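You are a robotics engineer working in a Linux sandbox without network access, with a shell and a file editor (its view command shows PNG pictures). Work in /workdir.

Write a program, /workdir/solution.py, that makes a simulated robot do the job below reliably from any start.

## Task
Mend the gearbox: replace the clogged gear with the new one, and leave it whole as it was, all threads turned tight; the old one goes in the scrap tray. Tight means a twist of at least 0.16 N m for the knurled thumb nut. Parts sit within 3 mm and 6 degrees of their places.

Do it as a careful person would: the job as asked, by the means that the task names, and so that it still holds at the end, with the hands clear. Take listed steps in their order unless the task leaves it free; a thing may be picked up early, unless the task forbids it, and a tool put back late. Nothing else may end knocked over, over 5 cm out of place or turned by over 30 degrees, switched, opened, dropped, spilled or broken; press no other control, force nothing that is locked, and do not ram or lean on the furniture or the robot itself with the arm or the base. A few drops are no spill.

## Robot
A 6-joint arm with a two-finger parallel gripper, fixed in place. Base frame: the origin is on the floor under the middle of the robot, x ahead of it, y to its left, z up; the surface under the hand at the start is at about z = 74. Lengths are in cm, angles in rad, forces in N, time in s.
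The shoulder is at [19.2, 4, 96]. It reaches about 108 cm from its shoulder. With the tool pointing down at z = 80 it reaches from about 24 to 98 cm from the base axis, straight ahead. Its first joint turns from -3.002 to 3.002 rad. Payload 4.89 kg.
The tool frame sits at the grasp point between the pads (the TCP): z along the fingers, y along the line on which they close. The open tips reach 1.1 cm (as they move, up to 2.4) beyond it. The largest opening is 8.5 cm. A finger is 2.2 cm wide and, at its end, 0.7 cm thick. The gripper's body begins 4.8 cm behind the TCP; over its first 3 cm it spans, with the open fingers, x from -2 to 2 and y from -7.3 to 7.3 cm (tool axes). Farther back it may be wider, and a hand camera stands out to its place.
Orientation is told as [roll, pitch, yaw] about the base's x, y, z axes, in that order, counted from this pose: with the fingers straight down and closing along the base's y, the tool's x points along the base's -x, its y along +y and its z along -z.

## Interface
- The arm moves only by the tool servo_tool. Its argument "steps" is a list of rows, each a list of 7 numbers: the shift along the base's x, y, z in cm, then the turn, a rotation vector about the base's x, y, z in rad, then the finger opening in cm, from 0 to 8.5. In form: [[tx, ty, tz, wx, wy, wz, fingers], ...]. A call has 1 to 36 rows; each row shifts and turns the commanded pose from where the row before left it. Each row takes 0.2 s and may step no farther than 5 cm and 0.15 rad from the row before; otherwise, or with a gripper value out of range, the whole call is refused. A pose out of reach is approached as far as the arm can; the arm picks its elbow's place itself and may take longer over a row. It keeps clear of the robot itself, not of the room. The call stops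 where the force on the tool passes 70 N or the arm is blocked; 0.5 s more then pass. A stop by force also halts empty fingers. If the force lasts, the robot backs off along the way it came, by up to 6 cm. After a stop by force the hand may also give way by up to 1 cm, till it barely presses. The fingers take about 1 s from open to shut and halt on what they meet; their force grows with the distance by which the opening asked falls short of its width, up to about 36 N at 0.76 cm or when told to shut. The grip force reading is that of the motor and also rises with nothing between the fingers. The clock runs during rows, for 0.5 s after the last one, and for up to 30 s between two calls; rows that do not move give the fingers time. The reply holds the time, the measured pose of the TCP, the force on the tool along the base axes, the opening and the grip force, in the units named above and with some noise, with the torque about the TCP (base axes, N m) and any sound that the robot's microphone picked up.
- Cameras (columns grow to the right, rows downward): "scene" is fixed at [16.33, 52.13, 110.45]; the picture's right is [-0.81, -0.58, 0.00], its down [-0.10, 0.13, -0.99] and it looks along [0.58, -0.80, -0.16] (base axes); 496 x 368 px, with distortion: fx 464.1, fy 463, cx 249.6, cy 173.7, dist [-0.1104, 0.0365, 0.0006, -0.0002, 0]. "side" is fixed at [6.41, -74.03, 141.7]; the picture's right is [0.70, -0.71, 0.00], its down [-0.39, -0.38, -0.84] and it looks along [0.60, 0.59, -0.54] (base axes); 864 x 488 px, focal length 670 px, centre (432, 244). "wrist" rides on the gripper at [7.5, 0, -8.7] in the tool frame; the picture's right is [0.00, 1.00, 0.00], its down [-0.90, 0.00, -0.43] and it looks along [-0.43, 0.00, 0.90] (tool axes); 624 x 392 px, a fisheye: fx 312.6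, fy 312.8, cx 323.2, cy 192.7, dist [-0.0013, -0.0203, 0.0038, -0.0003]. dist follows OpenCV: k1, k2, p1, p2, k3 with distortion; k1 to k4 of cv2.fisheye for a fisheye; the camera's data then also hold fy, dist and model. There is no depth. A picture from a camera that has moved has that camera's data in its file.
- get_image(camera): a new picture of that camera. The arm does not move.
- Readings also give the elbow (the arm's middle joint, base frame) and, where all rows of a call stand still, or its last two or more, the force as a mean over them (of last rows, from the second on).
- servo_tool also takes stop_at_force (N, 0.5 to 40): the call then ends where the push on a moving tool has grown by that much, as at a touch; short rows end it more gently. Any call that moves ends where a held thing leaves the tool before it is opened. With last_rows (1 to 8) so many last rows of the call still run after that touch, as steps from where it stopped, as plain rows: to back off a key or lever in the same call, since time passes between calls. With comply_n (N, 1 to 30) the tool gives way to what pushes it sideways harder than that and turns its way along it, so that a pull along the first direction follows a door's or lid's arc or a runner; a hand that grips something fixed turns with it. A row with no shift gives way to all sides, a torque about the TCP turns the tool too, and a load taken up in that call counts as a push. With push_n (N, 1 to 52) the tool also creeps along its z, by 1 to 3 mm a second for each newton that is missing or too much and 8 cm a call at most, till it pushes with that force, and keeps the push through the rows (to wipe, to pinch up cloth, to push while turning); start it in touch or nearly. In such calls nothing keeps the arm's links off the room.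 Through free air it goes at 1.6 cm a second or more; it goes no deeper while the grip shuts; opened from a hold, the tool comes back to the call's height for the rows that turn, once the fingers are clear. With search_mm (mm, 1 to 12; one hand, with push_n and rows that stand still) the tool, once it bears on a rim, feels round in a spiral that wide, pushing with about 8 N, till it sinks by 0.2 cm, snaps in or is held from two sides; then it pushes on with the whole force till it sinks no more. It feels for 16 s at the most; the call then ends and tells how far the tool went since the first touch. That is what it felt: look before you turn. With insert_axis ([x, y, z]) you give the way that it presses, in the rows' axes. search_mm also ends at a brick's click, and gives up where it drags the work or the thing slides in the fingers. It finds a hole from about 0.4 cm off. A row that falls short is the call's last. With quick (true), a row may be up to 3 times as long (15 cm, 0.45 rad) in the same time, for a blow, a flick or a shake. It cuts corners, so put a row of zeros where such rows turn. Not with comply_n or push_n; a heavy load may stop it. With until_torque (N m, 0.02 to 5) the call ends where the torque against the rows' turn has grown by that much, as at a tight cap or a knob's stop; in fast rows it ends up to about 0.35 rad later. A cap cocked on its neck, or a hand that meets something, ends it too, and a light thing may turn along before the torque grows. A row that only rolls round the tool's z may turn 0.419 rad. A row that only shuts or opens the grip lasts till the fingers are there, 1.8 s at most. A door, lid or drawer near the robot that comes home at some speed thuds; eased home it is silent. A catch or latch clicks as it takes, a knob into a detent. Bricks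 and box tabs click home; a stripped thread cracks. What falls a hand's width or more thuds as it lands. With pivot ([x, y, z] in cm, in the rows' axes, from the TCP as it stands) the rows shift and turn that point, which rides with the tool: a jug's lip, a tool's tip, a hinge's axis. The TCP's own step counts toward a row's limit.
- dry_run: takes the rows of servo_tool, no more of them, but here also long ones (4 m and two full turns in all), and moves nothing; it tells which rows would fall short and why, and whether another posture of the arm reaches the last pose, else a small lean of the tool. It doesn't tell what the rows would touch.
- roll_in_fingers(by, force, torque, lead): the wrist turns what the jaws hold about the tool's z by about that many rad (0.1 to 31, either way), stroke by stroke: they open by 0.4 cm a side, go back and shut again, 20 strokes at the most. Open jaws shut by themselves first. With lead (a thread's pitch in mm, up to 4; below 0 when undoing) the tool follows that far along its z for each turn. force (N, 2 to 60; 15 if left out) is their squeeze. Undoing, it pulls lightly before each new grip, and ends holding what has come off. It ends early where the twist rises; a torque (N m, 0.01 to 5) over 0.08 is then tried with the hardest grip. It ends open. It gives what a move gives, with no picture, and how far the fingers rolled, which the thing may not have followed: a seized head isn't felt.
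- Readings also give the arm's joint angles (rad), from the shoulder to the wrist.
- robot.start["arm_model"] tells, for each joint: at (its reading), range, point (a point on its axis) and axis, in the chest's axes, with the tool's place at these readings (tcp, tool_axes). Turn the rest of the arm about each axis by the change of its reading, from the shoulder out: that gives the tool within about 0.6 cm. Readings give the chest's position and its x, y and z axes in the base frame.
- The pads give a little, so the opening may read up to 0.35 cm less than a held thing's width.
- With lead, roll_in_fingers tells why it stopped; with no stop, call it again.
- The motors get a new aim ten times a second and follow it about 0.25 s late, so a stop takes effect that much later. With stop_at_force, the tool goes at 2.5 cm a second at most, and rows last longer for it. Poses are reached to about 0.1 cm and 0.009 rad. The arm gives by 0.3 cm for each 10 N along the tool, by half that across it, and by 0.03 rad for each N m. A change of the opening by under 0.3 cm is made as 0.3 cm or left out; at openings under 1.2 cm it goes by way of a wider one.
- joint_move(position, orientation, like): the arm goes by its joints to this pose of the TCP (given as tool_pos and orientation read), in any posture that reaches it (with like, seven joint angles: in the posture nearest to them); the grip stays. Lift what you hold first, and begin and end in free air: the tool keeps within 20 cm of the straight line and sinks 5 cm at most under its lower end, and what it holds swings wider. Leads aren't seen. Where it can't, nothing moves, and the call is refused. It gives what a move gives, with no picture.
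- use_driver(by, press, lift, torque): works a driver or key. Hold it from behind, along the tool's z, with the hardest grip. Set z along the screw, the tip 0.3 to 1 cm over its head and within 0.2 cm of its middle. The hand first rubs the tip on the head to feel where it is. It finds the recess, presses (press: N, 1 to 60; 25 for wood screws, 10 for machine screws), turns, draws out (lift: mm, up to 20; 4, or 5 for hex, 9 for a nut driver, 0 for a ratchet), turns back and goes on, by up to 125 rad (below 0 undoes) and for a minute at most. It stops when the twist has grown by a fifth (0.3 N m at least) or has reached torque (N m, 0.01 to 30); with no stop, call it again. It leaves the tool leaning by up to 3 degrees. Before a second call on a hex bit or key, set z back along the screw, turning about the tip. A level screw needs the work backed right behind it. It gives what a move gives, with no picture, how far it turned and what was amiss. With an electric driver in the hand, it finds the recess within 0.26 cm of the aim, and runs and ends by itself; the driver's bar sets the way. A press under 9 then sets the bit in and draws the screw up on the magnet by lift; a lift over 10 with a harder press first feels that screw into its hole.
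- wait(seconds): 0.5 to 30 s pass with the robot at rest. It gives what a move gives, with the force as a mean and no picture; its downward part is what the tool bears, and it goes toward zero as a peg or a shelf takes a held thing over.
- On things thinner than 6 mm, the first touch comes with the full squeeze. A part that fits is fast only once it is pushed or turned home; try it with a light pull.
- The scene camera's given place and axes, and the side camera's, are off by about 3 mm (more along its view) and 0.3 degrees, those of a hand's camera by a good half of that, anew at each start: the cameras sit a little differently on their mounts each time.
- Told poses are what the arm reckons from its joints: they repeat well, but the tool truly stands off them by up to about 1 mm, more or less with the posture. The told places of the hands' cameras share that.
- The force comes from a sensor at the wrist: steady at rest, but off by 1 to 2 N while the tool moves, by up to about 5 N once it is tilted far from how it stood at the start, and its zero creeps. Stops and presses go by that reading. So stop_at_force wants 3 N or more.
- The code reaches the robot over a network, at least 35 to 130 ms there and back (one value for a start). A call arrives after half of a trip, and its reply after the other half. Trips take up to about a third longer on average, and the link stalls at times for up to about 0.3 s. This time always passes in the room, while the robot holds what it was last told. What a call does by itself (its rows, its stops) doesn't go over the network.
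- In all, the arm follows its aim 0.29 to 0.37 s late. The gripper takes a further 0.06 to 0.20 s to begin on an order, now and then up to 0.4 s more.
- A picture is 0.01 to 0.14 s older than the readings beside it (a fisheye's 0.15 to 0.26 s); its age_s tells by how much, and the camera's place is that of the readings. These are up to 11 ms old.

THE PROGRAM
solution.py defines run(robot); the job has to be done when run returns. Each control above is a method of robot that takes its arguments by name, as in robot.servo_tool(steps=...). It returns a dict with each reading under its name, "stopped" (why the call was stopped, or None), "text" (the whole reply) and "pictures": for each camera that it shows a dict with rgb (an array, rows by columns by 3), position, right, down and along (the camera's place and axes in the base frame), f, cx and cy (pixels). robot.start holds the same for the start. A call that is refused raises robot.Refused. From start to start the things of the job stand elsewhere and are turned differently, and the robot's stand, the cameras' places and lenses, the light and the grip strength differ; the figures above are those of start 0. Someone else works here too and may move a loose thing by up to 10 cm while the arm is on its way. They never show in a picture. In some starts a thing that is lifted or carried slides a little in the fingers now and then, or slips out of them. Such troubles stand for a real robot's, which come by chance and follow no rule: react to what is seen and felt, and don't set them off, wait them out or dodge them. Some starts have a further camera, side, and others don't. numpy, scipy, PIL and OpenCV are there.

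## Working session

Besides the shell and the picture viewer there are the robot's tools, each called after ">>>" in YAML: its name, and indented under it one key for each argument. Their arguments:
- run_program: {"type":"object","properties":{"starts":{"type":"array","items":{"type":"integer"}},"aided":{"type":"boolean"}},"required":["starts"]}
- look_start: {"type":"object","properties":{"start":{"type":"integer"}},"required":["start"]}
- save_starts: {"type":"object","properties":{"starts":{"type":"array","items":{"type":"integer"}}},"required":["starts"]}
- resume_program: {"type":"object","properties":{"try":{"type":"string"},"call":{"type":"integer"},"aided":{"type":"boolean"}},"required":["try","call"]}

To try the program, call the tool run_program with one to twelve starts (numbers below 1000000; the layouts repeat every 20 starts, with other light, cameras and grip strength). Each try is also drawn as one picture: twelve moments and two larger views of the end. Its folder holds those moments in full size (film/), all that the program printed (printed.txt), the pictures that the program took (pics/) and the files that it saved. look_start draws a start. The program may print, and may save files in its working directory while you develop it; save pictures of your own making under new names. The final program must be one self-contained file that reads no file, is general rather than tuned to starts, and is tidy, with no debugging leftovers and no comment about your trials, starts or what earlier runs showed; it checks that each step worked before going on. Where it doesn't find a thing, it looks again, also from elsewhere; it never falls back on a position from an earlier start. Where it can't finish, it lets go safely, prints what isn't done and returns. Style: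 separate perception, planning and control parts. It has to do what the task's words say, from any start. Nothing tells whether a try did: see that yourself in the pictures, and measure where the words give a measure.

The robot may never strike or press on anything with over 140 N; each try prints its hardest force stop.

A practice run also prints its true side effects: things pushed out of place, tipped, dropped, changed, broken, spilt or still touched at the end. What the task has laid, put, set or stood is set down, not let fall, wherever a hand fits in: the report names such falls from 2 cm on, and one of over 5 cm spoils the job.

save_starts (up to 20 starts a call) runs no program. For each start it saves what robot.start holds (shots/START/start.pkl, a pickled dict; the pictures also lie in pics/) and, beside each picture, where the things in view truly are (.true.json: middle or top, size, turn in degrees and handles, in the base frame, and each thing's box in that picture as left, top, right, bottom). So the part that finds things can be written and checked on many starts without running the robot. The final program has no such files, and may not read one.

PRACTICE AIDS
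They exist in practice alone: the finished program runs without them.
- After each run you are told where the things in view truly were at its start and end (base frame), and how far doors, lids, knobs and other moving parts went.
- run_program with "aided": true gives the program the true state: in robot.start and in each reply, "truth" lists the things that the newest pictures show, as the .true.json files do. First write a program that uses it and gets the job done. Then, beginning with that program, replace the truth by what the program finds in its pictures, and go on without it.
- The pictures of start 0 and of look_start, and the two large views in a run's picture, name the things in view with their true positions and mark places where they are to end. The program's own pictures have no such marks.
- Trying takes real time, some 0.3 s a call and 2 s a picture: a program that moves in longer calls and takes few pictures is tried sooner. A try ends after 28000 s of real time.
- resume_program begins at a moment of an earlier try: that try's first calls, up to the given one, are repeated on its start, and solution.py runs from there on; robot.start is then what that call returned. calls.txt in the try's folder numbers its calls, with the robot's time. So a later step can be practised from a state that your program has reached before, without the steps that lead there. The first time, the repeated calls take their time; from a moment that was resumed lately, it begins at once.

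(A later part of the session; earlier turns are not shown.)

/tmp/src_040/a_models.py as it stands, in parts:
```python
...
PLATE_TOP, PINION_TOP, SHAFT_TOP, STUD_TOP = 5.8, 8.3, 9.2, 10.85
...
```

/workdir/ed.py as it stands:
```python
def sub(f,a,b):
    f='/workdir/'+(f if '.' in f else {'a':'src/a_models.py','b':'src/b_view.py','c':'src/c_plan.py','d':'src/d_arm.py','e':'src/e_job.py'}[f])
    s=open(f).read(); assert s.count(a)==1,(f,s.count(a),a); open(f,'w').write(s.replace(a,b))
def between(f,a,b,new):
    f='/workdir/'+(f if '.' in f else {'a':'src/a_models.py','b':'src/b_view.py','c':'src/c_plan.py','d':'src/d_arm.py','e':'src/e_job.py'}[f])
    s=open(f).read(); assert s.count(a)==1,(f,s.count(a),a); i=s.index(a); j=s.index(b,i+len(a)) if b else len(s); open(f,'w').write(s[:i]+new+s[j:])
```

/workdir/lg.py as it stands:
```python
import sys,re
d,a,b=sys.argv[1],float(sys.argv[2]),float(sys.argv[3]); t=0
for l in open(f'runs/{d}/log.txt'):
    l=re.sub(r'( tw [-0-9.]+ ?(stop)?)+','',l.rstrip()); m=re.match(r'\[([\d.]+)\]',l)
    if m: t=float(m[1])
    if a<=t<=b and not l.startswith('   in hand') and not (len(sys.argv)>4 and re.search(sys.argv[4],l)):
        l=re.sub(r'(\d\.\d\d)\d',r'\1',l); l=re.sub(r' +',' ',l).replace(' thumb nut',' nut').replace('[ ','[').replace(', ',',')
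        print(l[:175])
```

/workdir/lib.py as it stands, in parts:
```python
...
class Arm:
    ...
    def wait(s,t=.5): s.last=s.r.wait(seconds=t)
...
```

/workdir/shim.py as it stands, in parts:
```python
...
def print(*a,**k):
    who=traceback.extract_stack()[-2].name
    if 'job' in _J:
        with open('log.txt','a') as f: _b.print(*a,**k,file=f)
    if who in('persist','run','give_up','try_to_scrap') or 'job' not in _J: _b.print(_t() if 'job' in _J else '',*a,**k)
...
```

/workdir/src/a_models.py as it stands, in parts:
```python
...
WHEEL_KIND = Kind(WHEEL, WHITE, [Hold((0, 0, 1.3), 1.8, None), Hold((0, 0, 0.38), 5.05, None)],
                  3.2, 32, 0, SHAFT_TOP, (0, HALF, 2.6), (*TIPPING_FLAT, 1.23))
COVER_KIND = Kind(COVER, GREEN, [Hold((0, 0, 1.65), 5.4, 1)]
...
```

```bash
cd /workdir && python3 lg.py 041_start122 1425 1571 | cut -c1-130 | grep -v -e leads -e spot -e confirm -e located | head -24; awk '$2>1425 && $2<1600 {printf "%s:%s%s ",$1,$2,($4=="get_image"?"P":"")}' runs/041_start122/calls.txt
```

```text
[1429.3] DROP filament guide at [65.38,-9.89,91.68] None of: [3.31,-2.61] chest position: [0.02,-0.01,96.02] chest axes: [[1.0,0.0
[1430.5] == s15 take off the filament guide
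 p98 on_seat filament guide: d [0.05 0.01 0.05] w [-0. 0.00 0.00] e 0.92 c 0.97 [([63.1,-10.7,80.7],-89.0,0)]
take off the filament guide: it lies on its seat
[1433.7] == s16 take off the filament guide
[1442.5] grip 2.81 42.0 miss [0.04 -0.01 -0.12]
 p99 on_seat clogged gear: d [0.01 0.02 1.38] w [-0.00 0.00 0. ] e 0.23 c 0.01 [([63.0,-10.0,80.5],-90.0,0)]
[1457.4] touch(3.5) at [51.12,-20.76,76.9] left 1.89 [0.5,0.4,0.6]
[1464.4] == s17 scrap the clogged gear
[1477.4] grip 1.76 41.6 miss [-0.03 -0.05 0.08 ]
[1492.8] touch(3.5) at [69.0,-39.91,77.15] left 2.09 [0.4,0.1,0.7]
[1498.6] == s18 fit the new gear
[1513.3] grip 1.79 41.4 miss [0.05 0.00 0.02 ]
 p106 in_fingers: d [-0.06 -0.04 0.27] w [0.00 -0.00 0. ] e 0.86 c 0.91
[1528.9] touch(4) at [63.04,-9.81,82.25] left 0.39 [0.1,0.2,0.5]
 p107 on_seat new gear: d [-0.02 0.00 0.10] w [0.00 -0.00 -0. ] e 0.86 c 0.76 [([63.0,-9.9,80.5],149.0,0)]
[1533.4] == s19 fit the filament guide
[1548.5] grip 2.81 41.5 miss [0.05 -0.04 0.05]
 p109 in_fingers: d [0.11 0.04 -0.03] w [0. 0.00 -0.00] e 0.96 c 0.98
[1566.3] touch(4) at [65.46,-9.93,82.88] left 0.67 [0.2,0.3,0.5]
 p110 on_seat filament guide: d [0.06 -0.01 0.10] w [0.00 0.00 -0.00] e 0.96 c 0.97 [([63.1,-10.7,80.7],-91.0,0)]
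[1570.7] == s20 fit the large gear
624:1426.0 625:1427.2 626:1429.3 627:1430.5 628:1432.0 629:1432.0P 630:1433.7 631:1435.1 632:1436.4 633:1441.0 634:1442.5 635:1443.7 636:1443.7P 637:1446.9 638:1448.4 639:1451.0 640:1453.0 641:1455.1 642:1457.4 643:1458.5 644:1460.9 645:1462.4 646:1464.4 647:1464.5P 648:1466.6 649:1469.7 650:1470.9 651:1475.8 652:1477.4 653:1478.6 654:1478.7P 655:1481.0 656:1482.6 657:1486.5 658:1486.5P 659:1488.8 660:1490.8 661:1492.8 662:1493.9 663:1496.3 664:1496.4P 665:1498.6 666:1498.7P 667:1500.8 668:1505.2 669:1507.3 670:1507.3P 671:1509.0 672:1511.9 673:1513.3 674:1514.6 675:1516.8 676:1519.9 677:1521.3 678:1521.4P 679:1528.9 680:1530.1 681:1532.2 682:1533.4 683:1533.5P 684:1536.7 685:1538.7 686:1538.8P 687:1540.9 688:1542.3 689:1544.4 690:1547.0 691:1548.5 692:1549.7 693:1552.0 694:1554.6 695:1556.1 696:1556.1P 697:1564.1 698:1566.3 699:1567.4 700:1569.2 701:1570.7 702:1570.7P 703:1574.3 704:1576.3 705:1576.4P 706:1578.3 707:1580.9 708:1582.2 709:1583.4 710:1585.7 711:1588.5 712:1590.0 713:1590.0P 714:1595.2 715:1596.5 716:1598.1 717:1599.4 718:1599.4P 
```

>>> resume_program:
  try: "041_start122"
  call: 678

```text
start 122: the program ran to its end; ended at 1522 s after 1 calls; force stops 0; side effects: ex drive is still touched; picture: runs/043_start122/film.png
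truly, at the start (base frame, cm): new gear middle [79.8, -3.4, 74.7], turned 88.0 degrees; filament guide middle [63.0, -10.7, 80.7], turned -90.0 degrees; large reduction gear middle [63.0, -10.0, 82.4], turned -90.0 degrees; gear cover middle [63.0, -10.0, 82.6], turned -90.0 degrees; bracket fan middle [63.0, -10.0, 84.4], turned -90.0 degrees; knurled thumb nut middle [58.8, -10.0, 85.2], turned -90.0 degrees; knurled thumb nut middle [67.2, -10.0, 85.2], turned -90.0 degrees; clogged gear middle [63.0, -10.0, 80.5], turned -90.0 degrees; scrap tray top [69.0, -40.0, 74.4], turned -90.0 degrees
truly, at the end (base frame, cm): new gear middle [63.0, -9.9, 85.3], turned 149.0 degrees; filament guide middle [48.8, -21.5, 74.9], turned -90.0 degrees; large reduction gear middle [46.0, -1.0, 74.9], turned -89.0 degrees; gear cover middle [60.0, 19.5, 75.1], turned -90.0 degrees; bracket fan middle [55.0, 7.5, 74.7], turned -90.0 degrees; knurled thumb nut middle [48.0, -10.0, 75.2], turned 36.0 degrees; knurled thumb nut middle [59.5, -24.5, 75.2], turned 37.0 degrees; clogged gear middle [69.0, -39.9, 75.1], turned -150.0 degrees; scrap tray top [69.0, -40.0, 74.4], turned -90.0 degrees; leaflet middle [93.9, -16.4, 87.3], turned -94.0 degrees; scrap tray middle [69.0, -40.0, 75.5], turned -90.0 degrees
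1521.4 taken
1522.4 tion: [0.02, -0.01, 96.02] | chest axes: [[1.0, 0.0, 0.0], [0.0, 1.0, 0.0], [0.0, 0.0, 1.0]]
```

```bash
cd /workdir && cat > solution.py <<'E'
def run(robot):
    r=robot.start; r=robot.wait(seconds=0.5); z=r['tool_pos'][2]; print(r['tool_pos'])
    n=int((z-81.86)/.15)+1; print(n)
    rows=[[0,0,-(z-81.86)/n,0,0,0,0.0]]*n
    r=robot.servo_tool(steps=rows[:36],stop_at_force=4); print(r['tool_pos'],r['contact_force'],r['stopped'],r['text'][-60:])
E
```

```text
(no output)
```

>>> resume_program:
  try: "041_start122"
  call: 678

```text
start 122: the program ran to its end; ended at 1530 s after 2 calls; force stops 0; side effects: ex drive is still touched; picture: runs/044_start122/film.png
truly, at the start (base frame, cm): new gear middle [79.8, -3.4, 74.7], turned 88.0 degrees; filament guide middle [63.0, -10.7, 80.7], turned -90.0 degrees; large reduction gear middle [63.0, -10.0, 82.4], turned -90.0 degrees; gear cover middle [63.0, -10.0, 82.6], turned -90.0 degrees; bracket fan middle [63.0, -10.0, 84.4], turned -90.0 degrees; knurled thumb nut middle [58.8, -10.0, 85.2], turned -90.0 degrees; knurled thumb nut middle [67.2, -10.0, 85.2], turned -90.0 degrees; clogged gear middle [63.0, -10.0, 80.5], turned -90.0 degrees; scrap tray top [69.0, -40.0, 74.4], turned -90.0 degrees
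truly, at the end (base frame, cm): new gear middle [63.0, -9.9, 80.5], turned 149.0 degrees; filament guide middle [48.8, -21.5, 74.9], turned -90.0 degrees; large reduction gear middle [46.0, -1.0, 74.9], turned -89.0 degrees; gear cover middle [60.0, 19.5, 75.1], turned -90.0 degrees; bracket fan middle [55.0, 7.5, 74.7], turned -90.0 degrees; knurled thumb nut middle [48.0, -10.0, 75.2], turned 36.0 degrees; knurled thumb nut middle [59.5, -24.5, 75.2], turned 37.0 degrees; clogged gear middle [69.0, -39.9, 75.1], turned -150.0 degrees; scrap tray top [69.0, -40.0, 74.4], turned -90.0 degrees; leaflet middle [93.9, -16.4, 87.3], turned -94.0 degrees; scrap tray middle [69.0, -40.0, 75.5], turned -90.0 degrees
[63.07, -9.82, 87.07]
35
[63.05, -9.82, 82.26] [0.2, 0.2, 0.1] stopped in row 34: the force on the tool changed by as much as was asked; the commanded pose now lies on the row's line, as far along as the tool got ose now lies on the row's line, as far along as the tool got
```

```bash
cd /workdir && cat > solution.py <<'E'
def run(robot):
    r=robot.wait(seconds=0.5); print(r['time'],r['tool_pos'],r['text'][-50:].replace('\n',' | '))
E
```

```text
(no output)
```

>>> resume_program:
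  try: "041_start122"
  call: 702

```text
start 122: the program ran to its end; ended at 1572 s after 1 calls; force stops 0; side effects: none; picture: runs/045_start122/film.png
truly, at the start (base frame, cm): new gear middle [79.8, -3.4, 74.7], turned 88.0 degrees; filament guide middle [63.0, -10.7, 80.7], turned -90.0 degrees; large reduction gear middle [63.0, -10.0, 82.4], turned -90.0 degrees; gear cover middle [63.0, -10.0, 82.6], turned -90.0 degrees; bracket fan middle [63.0, -10.0, 84.4], turned -90.0 degrees; knurled thumb nut middle [58.8, -10.0, 85.2], turned -90.0 degrees; knurled thumb nut middle [67.2, -10.0, 85.2], turned -90.0 degrees; clogged gear middle [63.0, -10.0, 80.5], turned -90.0 degrees; scrap tray top [69.0, -40.0, 74.4], turned -90.0 degrees
truly, at the end (base frame, cm): new gear middle [63.0, -9.9, 80.5], turned 149.0 degrees; filament guide middle [63.1, -10.7, 80.7], turned -91.0 degrees; large reduction gear middle [46.0, -1.0, 74.9], turned -89.0 degrees; gear cover middle [60.0, 19.5, 75.1], turned -90.0 degrees; bracket fan middle [55.0, 7.5, 74.7], turned -90.0 degrees; knurled thumb nut middle [48.0, -10.0, 75.2], turned 36.0 degrees; knurled thumb nut middle [59.5, -24.5, 75.2], turned 37.0 degrees; clogged gear middle [69.0, -39.9, 75.1], turned -150.0 degrees; scrap tray top [69.0, -40.0, 74.4], turned -90.0 degrees; leaflet middle [93.9, -16.4, 87.3], turned -94.0 degrees; scrap tray middle [69.0, -40.0, 75.5], turned -90.0 degrees
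1571.8 [62.98, -9.89, 91.45] [1.0, 0.0, 0.0], [0.0, 1.0, 0.0], [0.0, 0.0, 1.0]]
```

```bash
cd /workdir && cat > solution.py <<'E'
def run(robot):
    r=robot.wait(seconds=0.5); print(r['time'],r['tool_pos'],r['contact_force'],r['text'][-50:].replace('\n',' | '))
E
```

```text
(no output)
```

>>> resume_program:
  try: "041_start122"
  call: 714

```text
start 122: the program ran to its end; ended at 1596 s after 1 calls; force stops 1, the hardest at 70 N; side effects: ex gear is still touched; picture: runs/046_start122/film.png
truly, at the start (base frame, cm): new gear middle [79.8, -3.4, 74.7], turned 88.0 degrees; filament guide middle [63.0, -10.7, 80.7], turned -90.0 degrees; large reduction gear middle [63.0, -10.0, 82.4], turned -90.0 degrees; gear cover middle [63.0, -10.0, 82.6], turned -90.0 degrees; bracket fan middle [63.0, -10.0, 84.4], turned -90.0 degrees; knurled thumb nut middle [58.8, -10.0, 85.2], turned -90.0 degrees; knurled thumb nut middle [67.2, -10.0, 85.2], turned -90.0 degrees; clogged gear middle [63.0, -10.0, 80.5], turned -90.0 degrees; scrap tray top [69.0, -40.0, 74.4], turned -90.0 degrees
truly, at the end (base frame, cm): new gear middle [63.0, -9.9, 80.5], turned 149.0 degrees; filament guide middle [63.1, -10.7, 80.7], turned -91.0 degrees; large reduction gear middle [63.0, -9.9, 82.4], turned -88.0 degrees; gear cover middle [60.0, 19.5, 75.1], turned -90.0 degrees; bracket fan middle [55.0, 7.5, 74.7], turned -90.0 degrees; knurled thumb nut middle [48.0, -10.0, 75.2], turned 36.0 degrees; knurled thumb nut middle [59.5, -24.5, 75.2], turned 37.0 degrees; clogged gear middle [69.0, -39.9, 75.1], turned -150.0 degrees; scrap tray top [69.0, -40.0, 74.4], turned -90.0 degrees; leaflet middle [93.9, -16.4, 87.3], turned -94.0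 degrees; scrap tray middle [69.0, -40.0, 75.5], turned -90.0 degrees
1596.2 [63.06, -9.91, 84.84] [0.5, -0.1, 0.4] 0, 0.0, 1.0]] | stops so far: 1, the hardest at 70 N
```

```bash
cd /workdir && cat > solution.py <<'E'
def run(robot):
    r=robot.wait(seconds=0.5); z=r['tool_pos'][2]; print(r['tool_pos'],r['orientation'],r['text'][-50:].replace('\n',' | '))
    n=int((z-84.16)/.15)+1; print(n)
    rows=[[0,0,-(z-84.16)/n,0,0,0,0.0]]*n
    r=robot.servo_tool(steps=rows[:36],stop_at_force=4); print(r['time'],r['tool_pos'],r['contact_force'],r['ft_torque'],r['stopped'],'stops so far' in r['text'])
E
```

```text
(no output)
```

>>> resume_program:
  try: "041_start122"
  call: 713

```text
start 122: the program ran to its end; ended at 1595 s after 2 calls; force stops 1, the hardest at 70 N; side effects: ex gear is still touched; picture: runs/047_start122/film.png
truly, at the start (base frame, cm): new gear middle [79.8, -3.4, 74.7], turned 88.0 degrees; filament guide middle [63.0, -10.7, 80.7], turned -90.0 degrees; large reduction gear middle [63.0, -10.0, 82.4], turned -90.0 degrees; gear cover middle [63.0, -10.0, 82.6], turned -90.0 degrees; bracket fan middle [63.0, -10.0, 84.4], turned -90.0 degrees; knurled thumb nut middle [58.8, -10.0, 85.2], turned -90.0 degrees; knurled thumb nut middle [67.2, -10.0, 85.2], turned -90.0 degrees; clogged gear middle [63.0, -10.0, 80.5], turned -90.0 degrees; scrap tray top [69.0, -40.0, 74.4], turned -90.0 degrees
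truly, at the end (base frame, cm): new gear middle [63.0, -9.9, 80.5], turned 149.0 degrees; filament guide middle [63.1, -10.7, 80.7], turned -91.0 degrees; large reduction gear middle [63.1, -10.0, 83.2], turned -86.0 degrees; gear cover middle [60.0, 19.5, 75.1], turned -90.0 degrees; bracket fan middle [55.0, 7.5, 74.7], turned -90.0 degrees; knurled thumb nut middle [48.0, -10.0, 75.2], turned 36.0 degrees; knurled thumb nut middle [59.5, -24.5, 75.2], turned 37.0 degrees; clogged gear middle [69.0, -39.9, 75.1], turned -150.0 degrees; scrap tray top [69.0, -40.0, 74.4], turned -90.0 degrees; leaflet middle [93.9, -16.4, 87.3], turned -94.0 degrees; scrap tray middle [69.0, -40.0, 75.5], turned -90.0 degrees
[63.02, -9.89, 87.64] [0.0, 0.0, -0.002] 0, 0.0, 1.0]] | stops so far: 1, the hardest at 70 N
24
1594.6 [63.03, -9.95, 85.87] [0.6, -0.7, -0.9] [-0.01, 0.03, -0.12] stopped in row 15: the force on the tool changed by as much as was asked; the commanded pose now lies on the row's line, as far along as the tool got True
```

```bash
cd /workdir && cat > solution.py <<'E'
def run(robot):
    r=robot.start; print(r['time'],r['tool_pos'],r['gripper_width'],r['contact_force'],r['stopped'],'stops so far' in r['text'])
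    r=robot.servo_tool(steps=[[0,0,0,0,0,0,0.0]]); print(r['time'],r['tool_pos'],r['gripper_width'],r['contact_force'],r['stopped'],'stops so far' in r['text'])
E
```

```text
(no output)
```

>>> resume_program:
  try: "041_start122"
  call: 707

```text
start 122: the program ran to its end; ended at 1582 s after 1 calls; force stops 1, the hardest at 70 N; side effects: ex gear is still touched; picture: runs/048_start122/film.png
truly, at the start (base frame, cm): new gear middle [79.8, -3.4, 74.7], turned 88.0 degrees; filament guide middle [63.0, -10.7, 80.7], turned -90.0 degrees; large reduction gear middle [63.0, -10.0, 82.4], turned -90.0 degrees; gear cover middle [63.0, -10.0, 82.6], turned -90.0 degrees; bracket fan middle [63.0, -10.0, 84.4], turned -90.0 degrees; knurled thumb nut middle [58.8, -10.0, 85.2], turned -90.0 degrees; knurled thumb nut middle [67.2, -10.0, 85.2], turned -90.0 degrees; clogged gear middle [63.0, -10.0, 80.5], turned -90.0 degrees; scrap tray top [69.0, -40.0, 74.4], turned -90.0 degrees
truly, at the end (base frame, cm): new gear middle [63.0, -9.9, 80.5], turned 149.0 degrees; filament guide middle [63.1, -10.7, 80.7], turned -91.0 degrees; large reduction gear middle [46.0, -1.0, 74.9], turned -89.0 degrees; gear cover middle [60.0, 19.5, 75.1], turned -90.0 degrees; bracket fan middle [55.0, 7.5, 74.7], turned -90.0 degrees; knurled thumb nut middle [48.0, -10.0, 75.2], turned 36.0 degrees; knurled thumb nut middle [59.5, -24.5, 75.2], turned 37.0 degrees; clogged gear middle [69.0, -39.9, 75.1], turned -150.0 degrees; scrap tray top [69.0, -40.0, 74.4], turned -90.0 degrees
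1580.9 [46.04, -0.96, 77.14] 2.92 [0.2, 0.2, 0.2] None False
1582.2 [46.03, -0.99, 77.23] 1.79 [0.4, 0.2, -0.3] stopped in row 1: the force on the tool passed its limit at 70 N (the readings are from after the stop); the commanded pose is now the measured one True
```

```bash
cd /workdir && python3 - <<'E'
from ed import *
sub('a',"                  3.2, 32, 0, SHAFT_TOP,","                  3.35, 32, 0, SHAFT_TOP,")
E
cat > solution.py <<'E'
def run(robot):
    r=robot.start; print(r['time'],r['tool_pos'],r['orientation'],r['joint angles'],r['elbow'],r['stopped']); print(r['text'][-420:])
    for row in ([0,0,1,0,0,0,0.0],[0,0,-1,0,0,0,0.0],[1,1,0,0,0,0,0.0]):
        print(row,robot.dry_run(steps=[row]*3)['text'][:300])
    r=robot.servo_tool(steps=[[0,0,1,0,0,0,0.0]]*3); print(r['tool_pos'],r['joint angles'],r['stopped'],r['text'][-260:])
E
```

```text
(no output)
```

>>> resume_program:
  try: "041_start123"
  call: 308

```text
start 123: the program ran to its end; ended at 691 s after 4 calls; force stops 0; side effects: ex gear is still touched; picture: runs/049_start123/film.png
truly, at the start (base frame, cm): new gear middle [62.0, -40.8, 74.7], turned -75.0 degrees; filament guide middle [53.0, -20.7, 80.7], turned -90.0 degrees; large reduction gear middle [53.0, -20.0, 82.4], turned -90.0 degrees; gear cover middle [53.0, -20.0, 82.6], turned -90.0 degrees; bracket fan middle [53.0, -20.0, 84.4], turned -90.0 degrees; knurled thumb nut middle [48.8, -20.0, 85.2], turned -90.0 degrees; knurled thumb nut middle [57.2, -20.0, 85.2], turned -90.0 degrees; scrap tray top [59.0, -50.0, 74.4], turned -90.0 degrees
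truly, at the end (base frame, cm): new gear middle [62.0, -40.8, 74.7], turned -75.0 degrees; filament guide middle [53.0, -20.7, 80.7], turned -90.0 degrees; large reduction gear middle [41.3, -55.3, 92.2], turned 147.0 degrees; gear cover middle [43.5, -32.2, 75.1], turned -64.0 degrees; bracket fan middle [50.0, 5.0, 74.7], turned -90.0 degrees; knurled thumb nut middle [41.0, -29.0, 75.2], turned -81.0 degrees; knurled thumb nut middle [47.6, -6.0, 75.2], turned -93.0 degrees; scrap tray top [59.0, -50.0, 74.4], turned -90.0 degrees; scrap tray middle [59.0, -50.0, 75.5], turned -90.0 degrees
690.4 [42.49, -53.82, 92.89] [-0.194, 1.096, 0.669] [-0.852, 0.644, 0.0, 1.775, 2.74, 2.649, -1.834] [23.31, -18.8, 129.99] None
ipper_width: 5.08
gripper_force: 36.6
joint angles: [-0.852, 0.644, 0.0, 1.775, 2.74, 2.649, -1.834]
elbow: [23.31, -18.8, 129.99]
out of reach, approached as far as the arm can: row 2 (row 2: the arm would meet the robot's body; short by 1.6 cm and 0.017 rad)
joints allow a turn about the tool's z of: [2.967, -0.175]
chest position: [-0.01, 0.01, 95.99]
chest axes: [[1.0, 0.0, 0.0], [0.0, 1.0, 0.0], [0.0, 0.0, 1.0]]
[0, 0, 1, 0, 0, 0, 0.0] would fall short: row 1, 2, 3 (row 1: the arm would meet the robot's body; short by 1.0 cm and 0.0 rad; no clear posture reaches the last pose from here; it does with the tool turned by [-0.087, -0.07, 0.227] rad about the base axes)
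[0, 0, -1, 0, 0, 0, 0.0] every row is in reach
[1, 1, 0, 0, 0, 0, 0.0] would fall short: row 1, 2, 3 (row 1: the arm would meet the robot's body; short by 1.4 cm and 0.0 rad; no clear posture reaches the last pose from here; it does with the tool turned by [-0.087, -0.07, 0.227] rad about the base axes)
[42.5, -53.81, 92.91] [-0.852, 0.644, 0.0, 1.775, 2.74, 2.649, -1.834] None  far as the arm can: row 1 (row 1: the arm would meet the robot's body; short by 1.0 cm and 0.0 rad)
joints allow a turn about the tool's z of: [2.967, -0.175]
chest position: [-0.01, 0.01, 95.99]
chest axes: [[1.0, 0.0, 0.0], [0.0, 1.0, 0.0], [0.0, 0.0, 1.0]]
```

```bash
cd /workdir && wc -l src/*.py && cat src/c_plan.py
```

```text
  394 src/a_models.py
  488 src/b_view.py
  359 src/c_plan.py
  137 src/d_arm.py
  572 src/e_job.py
 1950 total


# ======================================================================================
# Planning
# ======================================================================================

class Part:
    """A thing of the job and what is known of where it is."""

    def __init__(self, name, kind, seat=None, mounted=False):
        self.name, self.kind, self.mounted = name, kind, mounted
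        self.seat = None if seat is None else pose_of(seat)
        self.pose = None        # where it lies loose, if that is known
        self.placed = None      # where it last left the hand
        self.last_place = None  # where to begin looking for it

    def at(self, pose):
        return Body(self.kind.shape, pose)

    @property
    def middle(self):
        return middle_of(self.at(self.pose))

    @property
    def upright(self):
        return tilt_of(self.pose) < 0.03

    def lies_as_placed(self, pose):
        """Whether a measured pose agrees with the one, known more exactly, in which it was set down."""
        return (self.placed is not None and length((pose - self.placed)[:3, 3]) < 0.17
                and length(turn_between(self.placed, pose)) < 0.02)

    def keep_direction(self):
        """Of two poses that look alike, takes the one nearer to that in which the part left the hand."""
        if self.kind.symmetry == 2 and self.placed is not None and self.pose[:3, 0] @ self.placed[:3, 0] < 0:
            self.pose = self.pose @ level_pose(0, 0, 0, HALF)


class Scene:
    """The table, the gearbox and the parts, as far as they are known."""

    def __init__(self):
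        self.level = NOMINAL_TABLE
        self.frame = None
        self.stack = [Part(name, kind, seat, mounted=True) for name, kind, seat in STACK]
        self.new_gear = Part("new gear", NEW_GEAR_KIND, STACK[0][2])
        self.tray = Part("scrap tray", TRAY_KIND)
        self.parts = [*self.stack, self.new_gear, self.tray]
        self.held, self.grasp = None, None
        self.map = TableMap()

    def seat_of(self, part):
        return self.frame @ part.seat

    def gearbox_shape(self, without=None):
        return assembly(tuple(part for part in self.parts if part.mounted and part is not without))

    def is_parked(self, part):
        """Whether a loose part stands upright on the table, out of the way of the work."""
        return (part.upright and abs(part.pose[2, 3] - self.level) < 0.3
                and length((part.pose - self.frame)[:2, 3]) > 13)

    def is_in_tray(self, part):
        x, y, z = transform(inverse(self.tray.pose), part.middle)
        return abs(x) < 4.1 and abs(y) < 5.1 and z < 2.2

    def bodies(self, without=None):
        """Everything of known place but the part named."""
        gearbox = [] if self.frame is None else [Body(self.gearbox_shape(without), self.frame)]
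        return gearbox + [part.at(part.pose) for part in self.parts
                          if part.pose is not None and part is not without]


@lru_cache(maxsize=None)
def assembly(parts):
    return joined([Body(FRAME, np.eye(4))] + [part.at(part.seat) for part in parts])


def upright_tool(position, heading=0.0):
    return level_pose(*position, heading) @ FINGERS_DOWN


def heading_of(tool):
    """The hand's yaw, taken from the line on which the fingers close."""
    return np.arctan2(-tool[0, 1], tool[1, 1])


def bearing_of(tool):
    """About where the arm's first joint stands for this pose of the tool."""
    x, y, _ = transform(tool, (0, 0, -WRIST_DEPTH)) - SHOULDER
    return np.arctan2(y, x) - np.arcsin(min(1, ARM_OFFSET / np.hypot(x, y)))


def wrist_joints(tool):
    """The places of the arm's last three joints, from the hand back."""
    side = level_pose(0, 0, 0, bearing_of(tool))[:3, 1]
    link = WRIST_LINK * unit(np.cross(side, tool[:3, 2]))
    return transform(tool, (0, 0, -WRIST_DEPTH)) + np.array([0 * link, link, link - ARM_OFFSET * side])


def within_reach(tool):
    last, _, first = wrist_joints(tool)
    return length(last[:2]) > 32 and 21 < length(first - SHOULDER) < 80.8


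def overhead(scene, tool, height=TRAVEL_HEIGHT):
    """The pose raised to this height over the table; at the end of the reach as low as the travel height."""
    for height in [*np.arange(height, TRAVEL_HEIGHT, -1), TRAVEL_HEIGHT]:
        above = raised(tool, max(0, scene.level + height - tool[2, 3]))
        if within_reach(above):
            break
    return above


def arm_allows(scene, tool):
    """Whether the arm can come down to the pose, with its last joint inside its range."""
    return (within_reach(tool) and within_reach(overhead(scene, tool))
            and abs(wrap(bearing_of(tool) - heading_of(tool))) < 2.8)


def arm_bodies(tool, opening):
    """The hand and the arm's last joints at this pose of the tool."""
    return ([Body(hand_shape(opening), tool), Body(WRIST, tool)]
            + [Body(JOINT, pose_of(joint)) for joint in wrist_joints(tool)])


def gap_between(first, second):
    """The least distance of two bodies, up to 4 cm; below zero where they overlap."""
    gap = 4.0
    if 2 * length(middle_of(first) - middle_of(second)) < length(first.shape.size) + length(second.shape.size) + 8:
        for probe, solid in ((first, second), (second, first)):
            points = transform(inverse(solid.pose) @ probe.pose, probe.shape.skeleton[::3])
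            points = points[(np.abs(points - solid.shape.centre) < solid.shape.size / 2 + 4).all(1)]
            gap = solid.shape.distances(points).min(initial=gap)
    return gap


def over_table(scene, tool, width):
    """Whether the hand stays off the table, both shut to this width and a little open."""
    return all(bottom_of(Body(shape, tool)) > scene.level + margin
               for shape, margin in ((hand_shape(width), 0.08), (hand_shape(width + SLACK), 0.03), (WRIST, 1.0)))


def over_skyline(scene, body):
    """Whether the body stays over whatever may stand beyond the open table."""
    points = transform(body.pose, body.shape.skeleton[::9])
    skyline = scene.map.skyline[scene.map.under(points)]
    return (points[:, 2] > scene.level + skyline + np.minimum(skyline, 1.5) + (body.shape is JOINT)).all()


def along_pads(tool):
    """The steepest way up on which the pads don't move towards or away from what is between them."""
    return unit(UP - tool[2, 1] * tool[:3, 1])


def way_is_clear(scene, tool, opening, obstacles, margin, along=UP):
    """Whether the hand can sink to this pose, at the last along a line, with a margin to the obstacles."""
    way = [shifted(tool, shift) for shift in (0 * UP, 2 * along, 4 * along, 4 * along + 3 * UP)]
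    return (arm_allows(scene, tool)
            and all(over_skyline(scene, body) for body in arm_bodies(tool, opening))
            and all(gap_between(body, obstacle) >= margin for pose in way
                    for body in arm_bodies(pose, opening) for obstacle in obstacles))


def awkwardness(scene, tool, preferred=0.0):
    """Grows with the hand's turn from the preferred heading and its reach over unknown things."""
    outskirts = transform(tool, [(x, y, -6) for x in (-2, 2, 6, 10) for y in (-8, -4, 0, 4, 8)])
    return abs(wrap(heading_of(tool) - preferred)) + 2 * scene.map.covered_share(outskirts)


def plan_look(scene, spot, heights, preferred=0.0):
    """The lowest pose from which the camera sees the spot between the open fingers, or None.

    Where it can't stand upright over the spot, the hand leans towards the robot or away from it."""
    back = unit(np.cross(spot - SHOULDER, UP))
    for lean, height in product((0, 0.35, -0.35, 0.7), heights):
        poses = [turned(upright_tool(spot + height * UP, preferred + turn), lean * back, spot)
                 for turn in np.arange(-4, 5) * 0.26]
        for tool in sorted(poses, key=lambda pose: awkwardness(scene, pose, preferred)):
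            if way_is_clear(scene, tool, OPEN, scene.bodies(), 1.0):
                return tool
    return None


# tool: the hand's pose. grip: the part's pose in the tool frame. width: the part's width
# between the pads. opening: of the fingers on their way to it and from it.
Grasp = namedtuple("Grasp", "tool grip width opening")


def grasp_of(pose, tool, width, slack=SLACK):
    return Grasp(tool, inverse(tool) @ pose, width, round(width + slack, 2))


def usual_grasp(kind, pose, yaw, slack=SLACK):
    """The grasp from above on an upright part, turned against it by this yaw."""
    hold = kind.holds[0]
    return grasp_of(pose, pose @ upright_tool((*hold.point[:2], kind.height), yaw), hold.width, slack)


def first_clear(scene, part, grasps):
    """The first of the grasps that the hand can reach; roomy ones go before tight ones."""
    obstacles = scene.bodies(without=part)
    for margin in (0.7, 0.25, 0.03):
        for grasp in grasps:
            if way_is_clear(scene, grasp.tool, grasp.opening, obstacles, margin):
                return grasp
    return None


def plan_upright_grasp(scene, part):
    """The usual grasp on a loose part; one that isn't round is taken as it came off, if that can be."""
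    count = 32 if part.kind.holds[0].axis is None else 2
    grasps = [(usual_grasp(part.kind, part.pose, 2 * np.pi * step / count, slack),
               2.0 * (slack < 1) + 3.0 * (count == 2) * step)
              for step in range(count) for slack in (SLACK, 0.5)]
    grasps.sort(key=lambda entry: awkwardness(scene, entry[0].tool) + entry[1])
    return first_clear(scene, part, [grasp for grasp, _ in grasps])


def closing_lines(pose, hold):
    """The directions, not far from level, in which the fingers can close on a hold."""
    if hold.axis is not None:
        return [side * pose[:3, hold.axis] for side in (-1, 1) if abs(pose[2, hold.axis]) < 0.72]
    level = unit(np.cross(UP, pose[:3, 2]) + 1e-9 * pose[:3, 0])
    lines = [Rotation.from_rotvec(step * np.pi / 8 * pose[:3, 2]).apply(level) for step in range(16)]
    return [line for line in lines if abs(line[2]) < 0.3]


def free_grasps(scene, part):
    """All grasps of a part as it lies that stay off the table, each with its cost."""
    found = []
    for rank, hold in enumerate(part.kind.holds):
        for line in closing_lines(part.pose, hold):
            down = unit(line[2] * line - UP)
            steepest = pose_of(transform(part.pose, hold.point))
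            steepest[:3, :3] = np.array([np.cross(line, down), line, down]).T
            for pitch, across, bite in product(np.arange(-4, 5) * np.pi / 12, (0, -0.5, 0.5, -0.9, 0.9),
                                               (0.7, 0.45, 0.2)):
                tool = steepest @ pose_of(turn=(0, pitch, 0)) @ pose_of((across, 0, bite - tip_reach(hold.width)))
                if over_table(scene, tool, hold.width):
                    cost = (0.1 * rank + 0.5 * pitch ** 2 + 0.8 * across ** 2 - 1.5 * bite + abs(line[2])
                            + 0.1 * abs(heading_of(tool)))
                    found.append((cost, grasp_of(part.pose, tool, hold.width)))
    return found


def touches_only_hold(part, grasp):
    hand, along = hand_shape(round(grasp.width + 0.4, 2)), along_pads(grasp.tool)
    return all(gap_between(Body(hand, shifted(grasp.tool, distance * along)), part.at(part.pose)) > 0.08
               for distance in (0, 0.7, 1.5))


def reachable(scene, part, plans):
    """Of plans (cost, grasp, ...) for a part, those whose grasp the hand can reach, best first."""
    obstacles, plans = scene.bodies(without=part), sorted(plans, key=score_of)
    for margin, slack in ((0.5, SLACK), (0.1, 0.6)):
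        for _, grasp, *rest in plans[:1500]:
            grasp = grasp._replace(opening=round(grasp.width + slack, 2))
            if (touches_only_hold(part, grasp)
                    and way_is_clear(scene, grasp.tool, grasp.opening, obstacles, margin, along_pads(grasp.tool))):
                yield grasp, *rest


def tips_upright(shape, attitude):
    """Whether a part that is let go in this attitude, or a little steeper, sinks onto its foot."""
    axis, weight = unit(np.cross(attitude[:3, 2], UP)), shape.filling.mean(0)
    poses = [turned(attitude, angle * axis) for angle in np.linspace(-0.1, tilt_of(attitude), 10)]
    return (np.diff([transform(pose, weight)[2] - bottom_of(Body(shape, pose)) for pose in poses]) < 0).all()


def turnings(scene, part):
    """Plans (cost, grasp, attitude) to take a part and set it down upright, or nearer to that."""
    tilt, plans = tilt_of(part.pose), []
    for cost, grasp in free_grasps(scene, part):
        line = grasp.tool[:3, 1]
        upturned = tilt > 2.8
        for axis in (line, -line) if upturned else (unit(np.cross(part.pose[:3, 2], UP) + 1e-9),):
            start = turned(part.pose, -lean_of(part.pose)) if upturned else part.pose
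            for landing in [landing for landing in part.kind.landings if landing == 0 or landing < tilt - 0.3]:
                attitude = turned(start, ((HALF if upturned else tilt) - landing) * axis)
                tool = resting(part.at(attitude), (0, 0, scene.level)) @ inverse(grasp.grip)
                lean = HALF - tilt_of(tool)
                if (lean < 1.35 and over_table(scene, tool, grasp.width)
                        and (landing in part.kind.leans or tips_upright(part.kind.shape, attitude))):
                    plans.append((cost + landing + 0.5 * lean ** 2, grasp, attitude))
    return plans


def plan_drag(scene, part):
    """A pose at which the shut fingertips press on a part, and a shift that draws it into the open."""
    obstacles = scene.bodies(without=part)

    def room(shift):
        bodies = [part.at(shifted(part.pose, share * shift)) for share in (0.1, 0.3, 0.6, 1)]
        return (sum(min(gap_between(body, obstacle) for obstacle in obstacles) for body in bodies)
                - scene.map.skyline[scene.map.under(part.middle + 2 * shift)])

    shift = max((level_pose(0, 0, 0, step * np.pi / 6)[:3, 0] * 7 for step in range(12)), key=room)
    for heading in sorted(np.arange(-6, 7) * np.pi / 8, key=abs):
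        tool = upright_tool(part.middle + (tip_reach(0) + 0.4) * UP, heading)
        if all(way_is_clear(scene, shifted(tool, share * shift), 0, obstacles, 0.1) for share in (0, 0.5, 1)):
            return tool, shift
    return None


def seated_tool(scene, part, grip):
    """The hand's pose at which the part, so gripped, sits in its seat."""
    symmetry, preferred = part.kind.symmetry, yaw_of(scene.frame) + part.kind.seat_yaw
    tools = [scene.seat_of(part) @ level_pose(0, 0, 0, 2 * np.pi * step / symmetry) @ inverse(grip)
             for step in range(symmetry)]
    return min(tools, key=lambda tool: abs(wrap(heading_of(tool) - preferred)))


def plan_parking(scene, part, grasp, attitude, headings=(0,), distance=15):
    """The hand's pose at which the part rests in this attitude on a free spot of the table, with
    the hand at the first of the headings that is possible; or None."""
    cells, obstacles = scene.map.cells.reshape(-1, 2), scene.bodies(without=part)
    offset = cells - scene.frame[:2, 3]
    cost = np.linalg.norm(offset, axis=1) + 2 * np.maximum(offset[:, 0] + 3, 0)
    in_reach = (np.linalg.norm(cells, axis=1) > 44) & (np.linalg.norm(offset, axis=1) > distance)
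    for spare in (4.5, 3.0, 1.5):
        room = length(part.kind.shape.size[:2]) / 2 + spare
        spots = np.flatnonzero(in_reach & (scene.map.room().ravel() > room + 1.0))
        spots = spots[clearance(np.c_[cells[spots], np.full(len(spots), scene.level + 0.7)], obstacles) > room]
        for heading, index in product(headings, spots[np.argsort(cost[spots])][:2000:10]):
            pose = turned(attitude, (heading - heading_of(attitude @ inverse(grasp.grip))) * UP)
            tool = resting(part.at(pose), (*cells[index], scene.level)) @ inverse(grasp.grip)
            if way_is_clear(scene, tool, grasp.opening, obstacles, 1.0):
                return tool
    return None


def spiral(radii):
    """Sideways offsets to try in turn: none, then rings of these radii."""
    yield np.zeros(3)
    for radius in radii:
        count = int(np.ceil(2 * np.pi * radius / 0.19))
        for angle in 2 * np.pi * np.arange(count) / count:
            yield radius * np.array([np.cos(angle), np.sin(angle), 0])


def crossing_height(scene, start, target):
    """How high over the table the hand, with what it holds, can cross between two poses."""
    height = TRAVEL_HEIGHT
    if scene.held and min(map(tilt_of, (scene.grasp.grip, start, target))) < 3.0:
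        height += max(0, 0.85 * length(scene.held.kind.shape.size) - 3)
    skyline = scene.map.skyline[scene.map.under(np.linspace(start[:3, 3], target[:3, 3], 30))].max()
    return max(height, min(skyline + 10, scene.map.TALLEST + 4))


def viewpoints(scene, centre):
    """Poses from which to look for something near the centre: from over it, then from around it."""
    for height, radius, count in ((20, 0, 1), (22, 11, 5), (33, 24, 6)):
        for angle in 1 + np.arange(count) * 2 * np.pi / count:
            spot = np.array([*centre[:2], scene.level]) + radius * np.array([np.cos(angle), np.sin(angle), 0])
            spot[:2] *= np.clip(length(spot[:2]), 40, 84) / length(spot[:2])
            tool = plan_look(scene, spot, (height, 33))
            if tool is not None:
                yield tool
```

```bash
cd /workdir && cat src/d_arm.py
```

```text
# ======================================================================================
# Control
# ======================================================================================

class Setback(Exception):
    """A step went wrong, but another attempt may succeed."""


class Dropped(Setback):
    """The part has left the fingers."""


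class Failure(Exception):
    """The job can't go on."""


class Arm:
    """Moves the hand to poses. The robot takes steps, so this keeps count of its aim."""

    ROLL_LIMIT = 2.85

    def __init__(self, robot):
        self.robot, self.reading = robot, robot.start
        self.aim, self.opening = self.pose, OPEN
        self.held_width = None

    @property
    def pose(self):
        turn = Rotation.from_euler("xyz", self.reading["orientation"]).as_rotvec()
        return pose_of(self.reading["tool_pos"], turn) @ FINGERS_DOWN

    @property
    def height(self):
        return self.reading["tool_pos"][2]

    @property
    def roll(self):
        return self.reading["joint angles"][-1]

    @property
    def width(self):
        return self.reading["gripper_width"]

    @property
    def twist(self):
        """The torque with which a thread resists being tightened."""
        return self.reading["ft_torque"][2]

    def rows_along(self, poses):
        return [[float(value) for value in (*(end - start)[:3, 3], *turn_between(start, end), self.opening)]
                for start, end in zip([self.aim, *poses], poses)]

    def follow(self, poses, **stops):
        """Runs through the poses, one a row, and tells whether something stopped the hand."""
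        for first in range(0, len(poses), 36):
            batch = poses[first:first + 36]
            self.reading = self.robot.servo_tool(steps=self.rows_along(batch), **stops)
            self.aim = batch[-1]
            stopped = bool(self.reading["stopped"])
            if stopped:
                self.settle_aim()
            if self.held_width and (self.width < self.held_width - 0.6 or self.reports_loss()):
                self.held_width = None
                raise Dropped("it slipped out of the fingers")
            if stopped:
                return True
        return False

    def reports_loss(self):
        return "left the tool" in (self.reading["stopped"] or "")

    def settle_aim(self):
        """After a touch the aim is where the hand stands, at least in height."""
        self.aim = raised(self.aim, self.height - self.aim[2, 3])
        if length((self.pose - self.aim)[:3, 3]) > 0.2 or length(turn_between(self.aim, self.pose)) > 0.03:
            self.aim = self.pose

    def path_to(self, target, step):
        """Poses on the straight way to the target; the wrist turns the way that its range allows."""
        start, shift = self.aim, (target - self.aim)[:3, 3]
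        leans = np.array([lean_of(start), lean_of(target)])
        upright = turned(start, -leans[0])
        swing = wrap(heading_of(turned(target, -leans[1])) - heading_of(upright))
        roll = self.roll + bearing_of(target) - bearing_of(start) - swing
        swing += 2 * np.pi * np.round(roll / (2 * np.pi))
        count = int(1.3 * max(length(shift) / step, (abs(swing) + length(leans[1] - leans[0])) / 0.14)) + 1
        shares = np.arange(1, count + 1) / count
        shares -= 0.28 * np.sin(2 * np.pi * shares) / (2 * np.pi)
        return [shifted(turned(turned(upright, share * swing * UP), (1 - share, share) @ leans), share * shift)
                for share in shares]

    def move(self, target, step=3.0):
        """A move through free air that ends at rest."""
        if self.follow(self.path_to(target, step) + [target] * 2):
            raise Setback(f"the hand was stopped on its way ({self.reading['stopped']})")
        # The hand lands a little off its aim at random, so only a share of the miss is believed.
        miss = (self.pose - self.aim)[:3, 3]
        share = 0.3 if length(miss) < 0.25 else 1.0
        self.aim = shifted(turned(self.aim, share * turn_between(self.aim, self.pose)), share * miss)
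        if length(miss) > 1.0:
            raise Setback("the arm fell short of its goal")

    def feel(self, height, force, step=0.15, along=UP):
        """Moves up or down a line to a height and tells whether it met that force on the way."""
        way = (height - self.aim[2, 3]) / along[2] * along
        count = int(length(way) / step) + 1
        return self.follow([shifted(self.aim, way * (row + 1) / count) for row in range(count)],
                           stop_at_force=force)

    def spin(self, angle, shift=0 * UP, **stops):
        """Turns the hand about the vertical and tells whether a torque stopped it."""
        count = int(abs(angle) / 0.4) + 1
        stopped = self.follow([shifted(turned(self.aim, share * angle * UP), share * shift)
                               for share in np.arange(1, count + 1) / count], **stops)
        if stopped:
            self.aim = self.pose
        return stopped

    def open(self, opening):
        self.opening, self.held_width = opening, None
        self.follow([self.aim])
        self.settle_aim()

    def grip(self, width):
        """Shuts the fingers on something of about this width."""
        self.opening = 0.0
        self.follow([self.aim])
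        if self.reading["gripper_force"] < 10 or self.width > width + 0.25:
            self.follow([self.aim] * 4)
        if not -0.4 < self.width - width < 0.25:
            raise Setback(f"the fingers shut to {self.width} cm instead of {width} cm")
        self.held_width = self.width

    def picture(self):
        return self.robot.get_image(camera="wrist")["pictures"]["wrist"]
```

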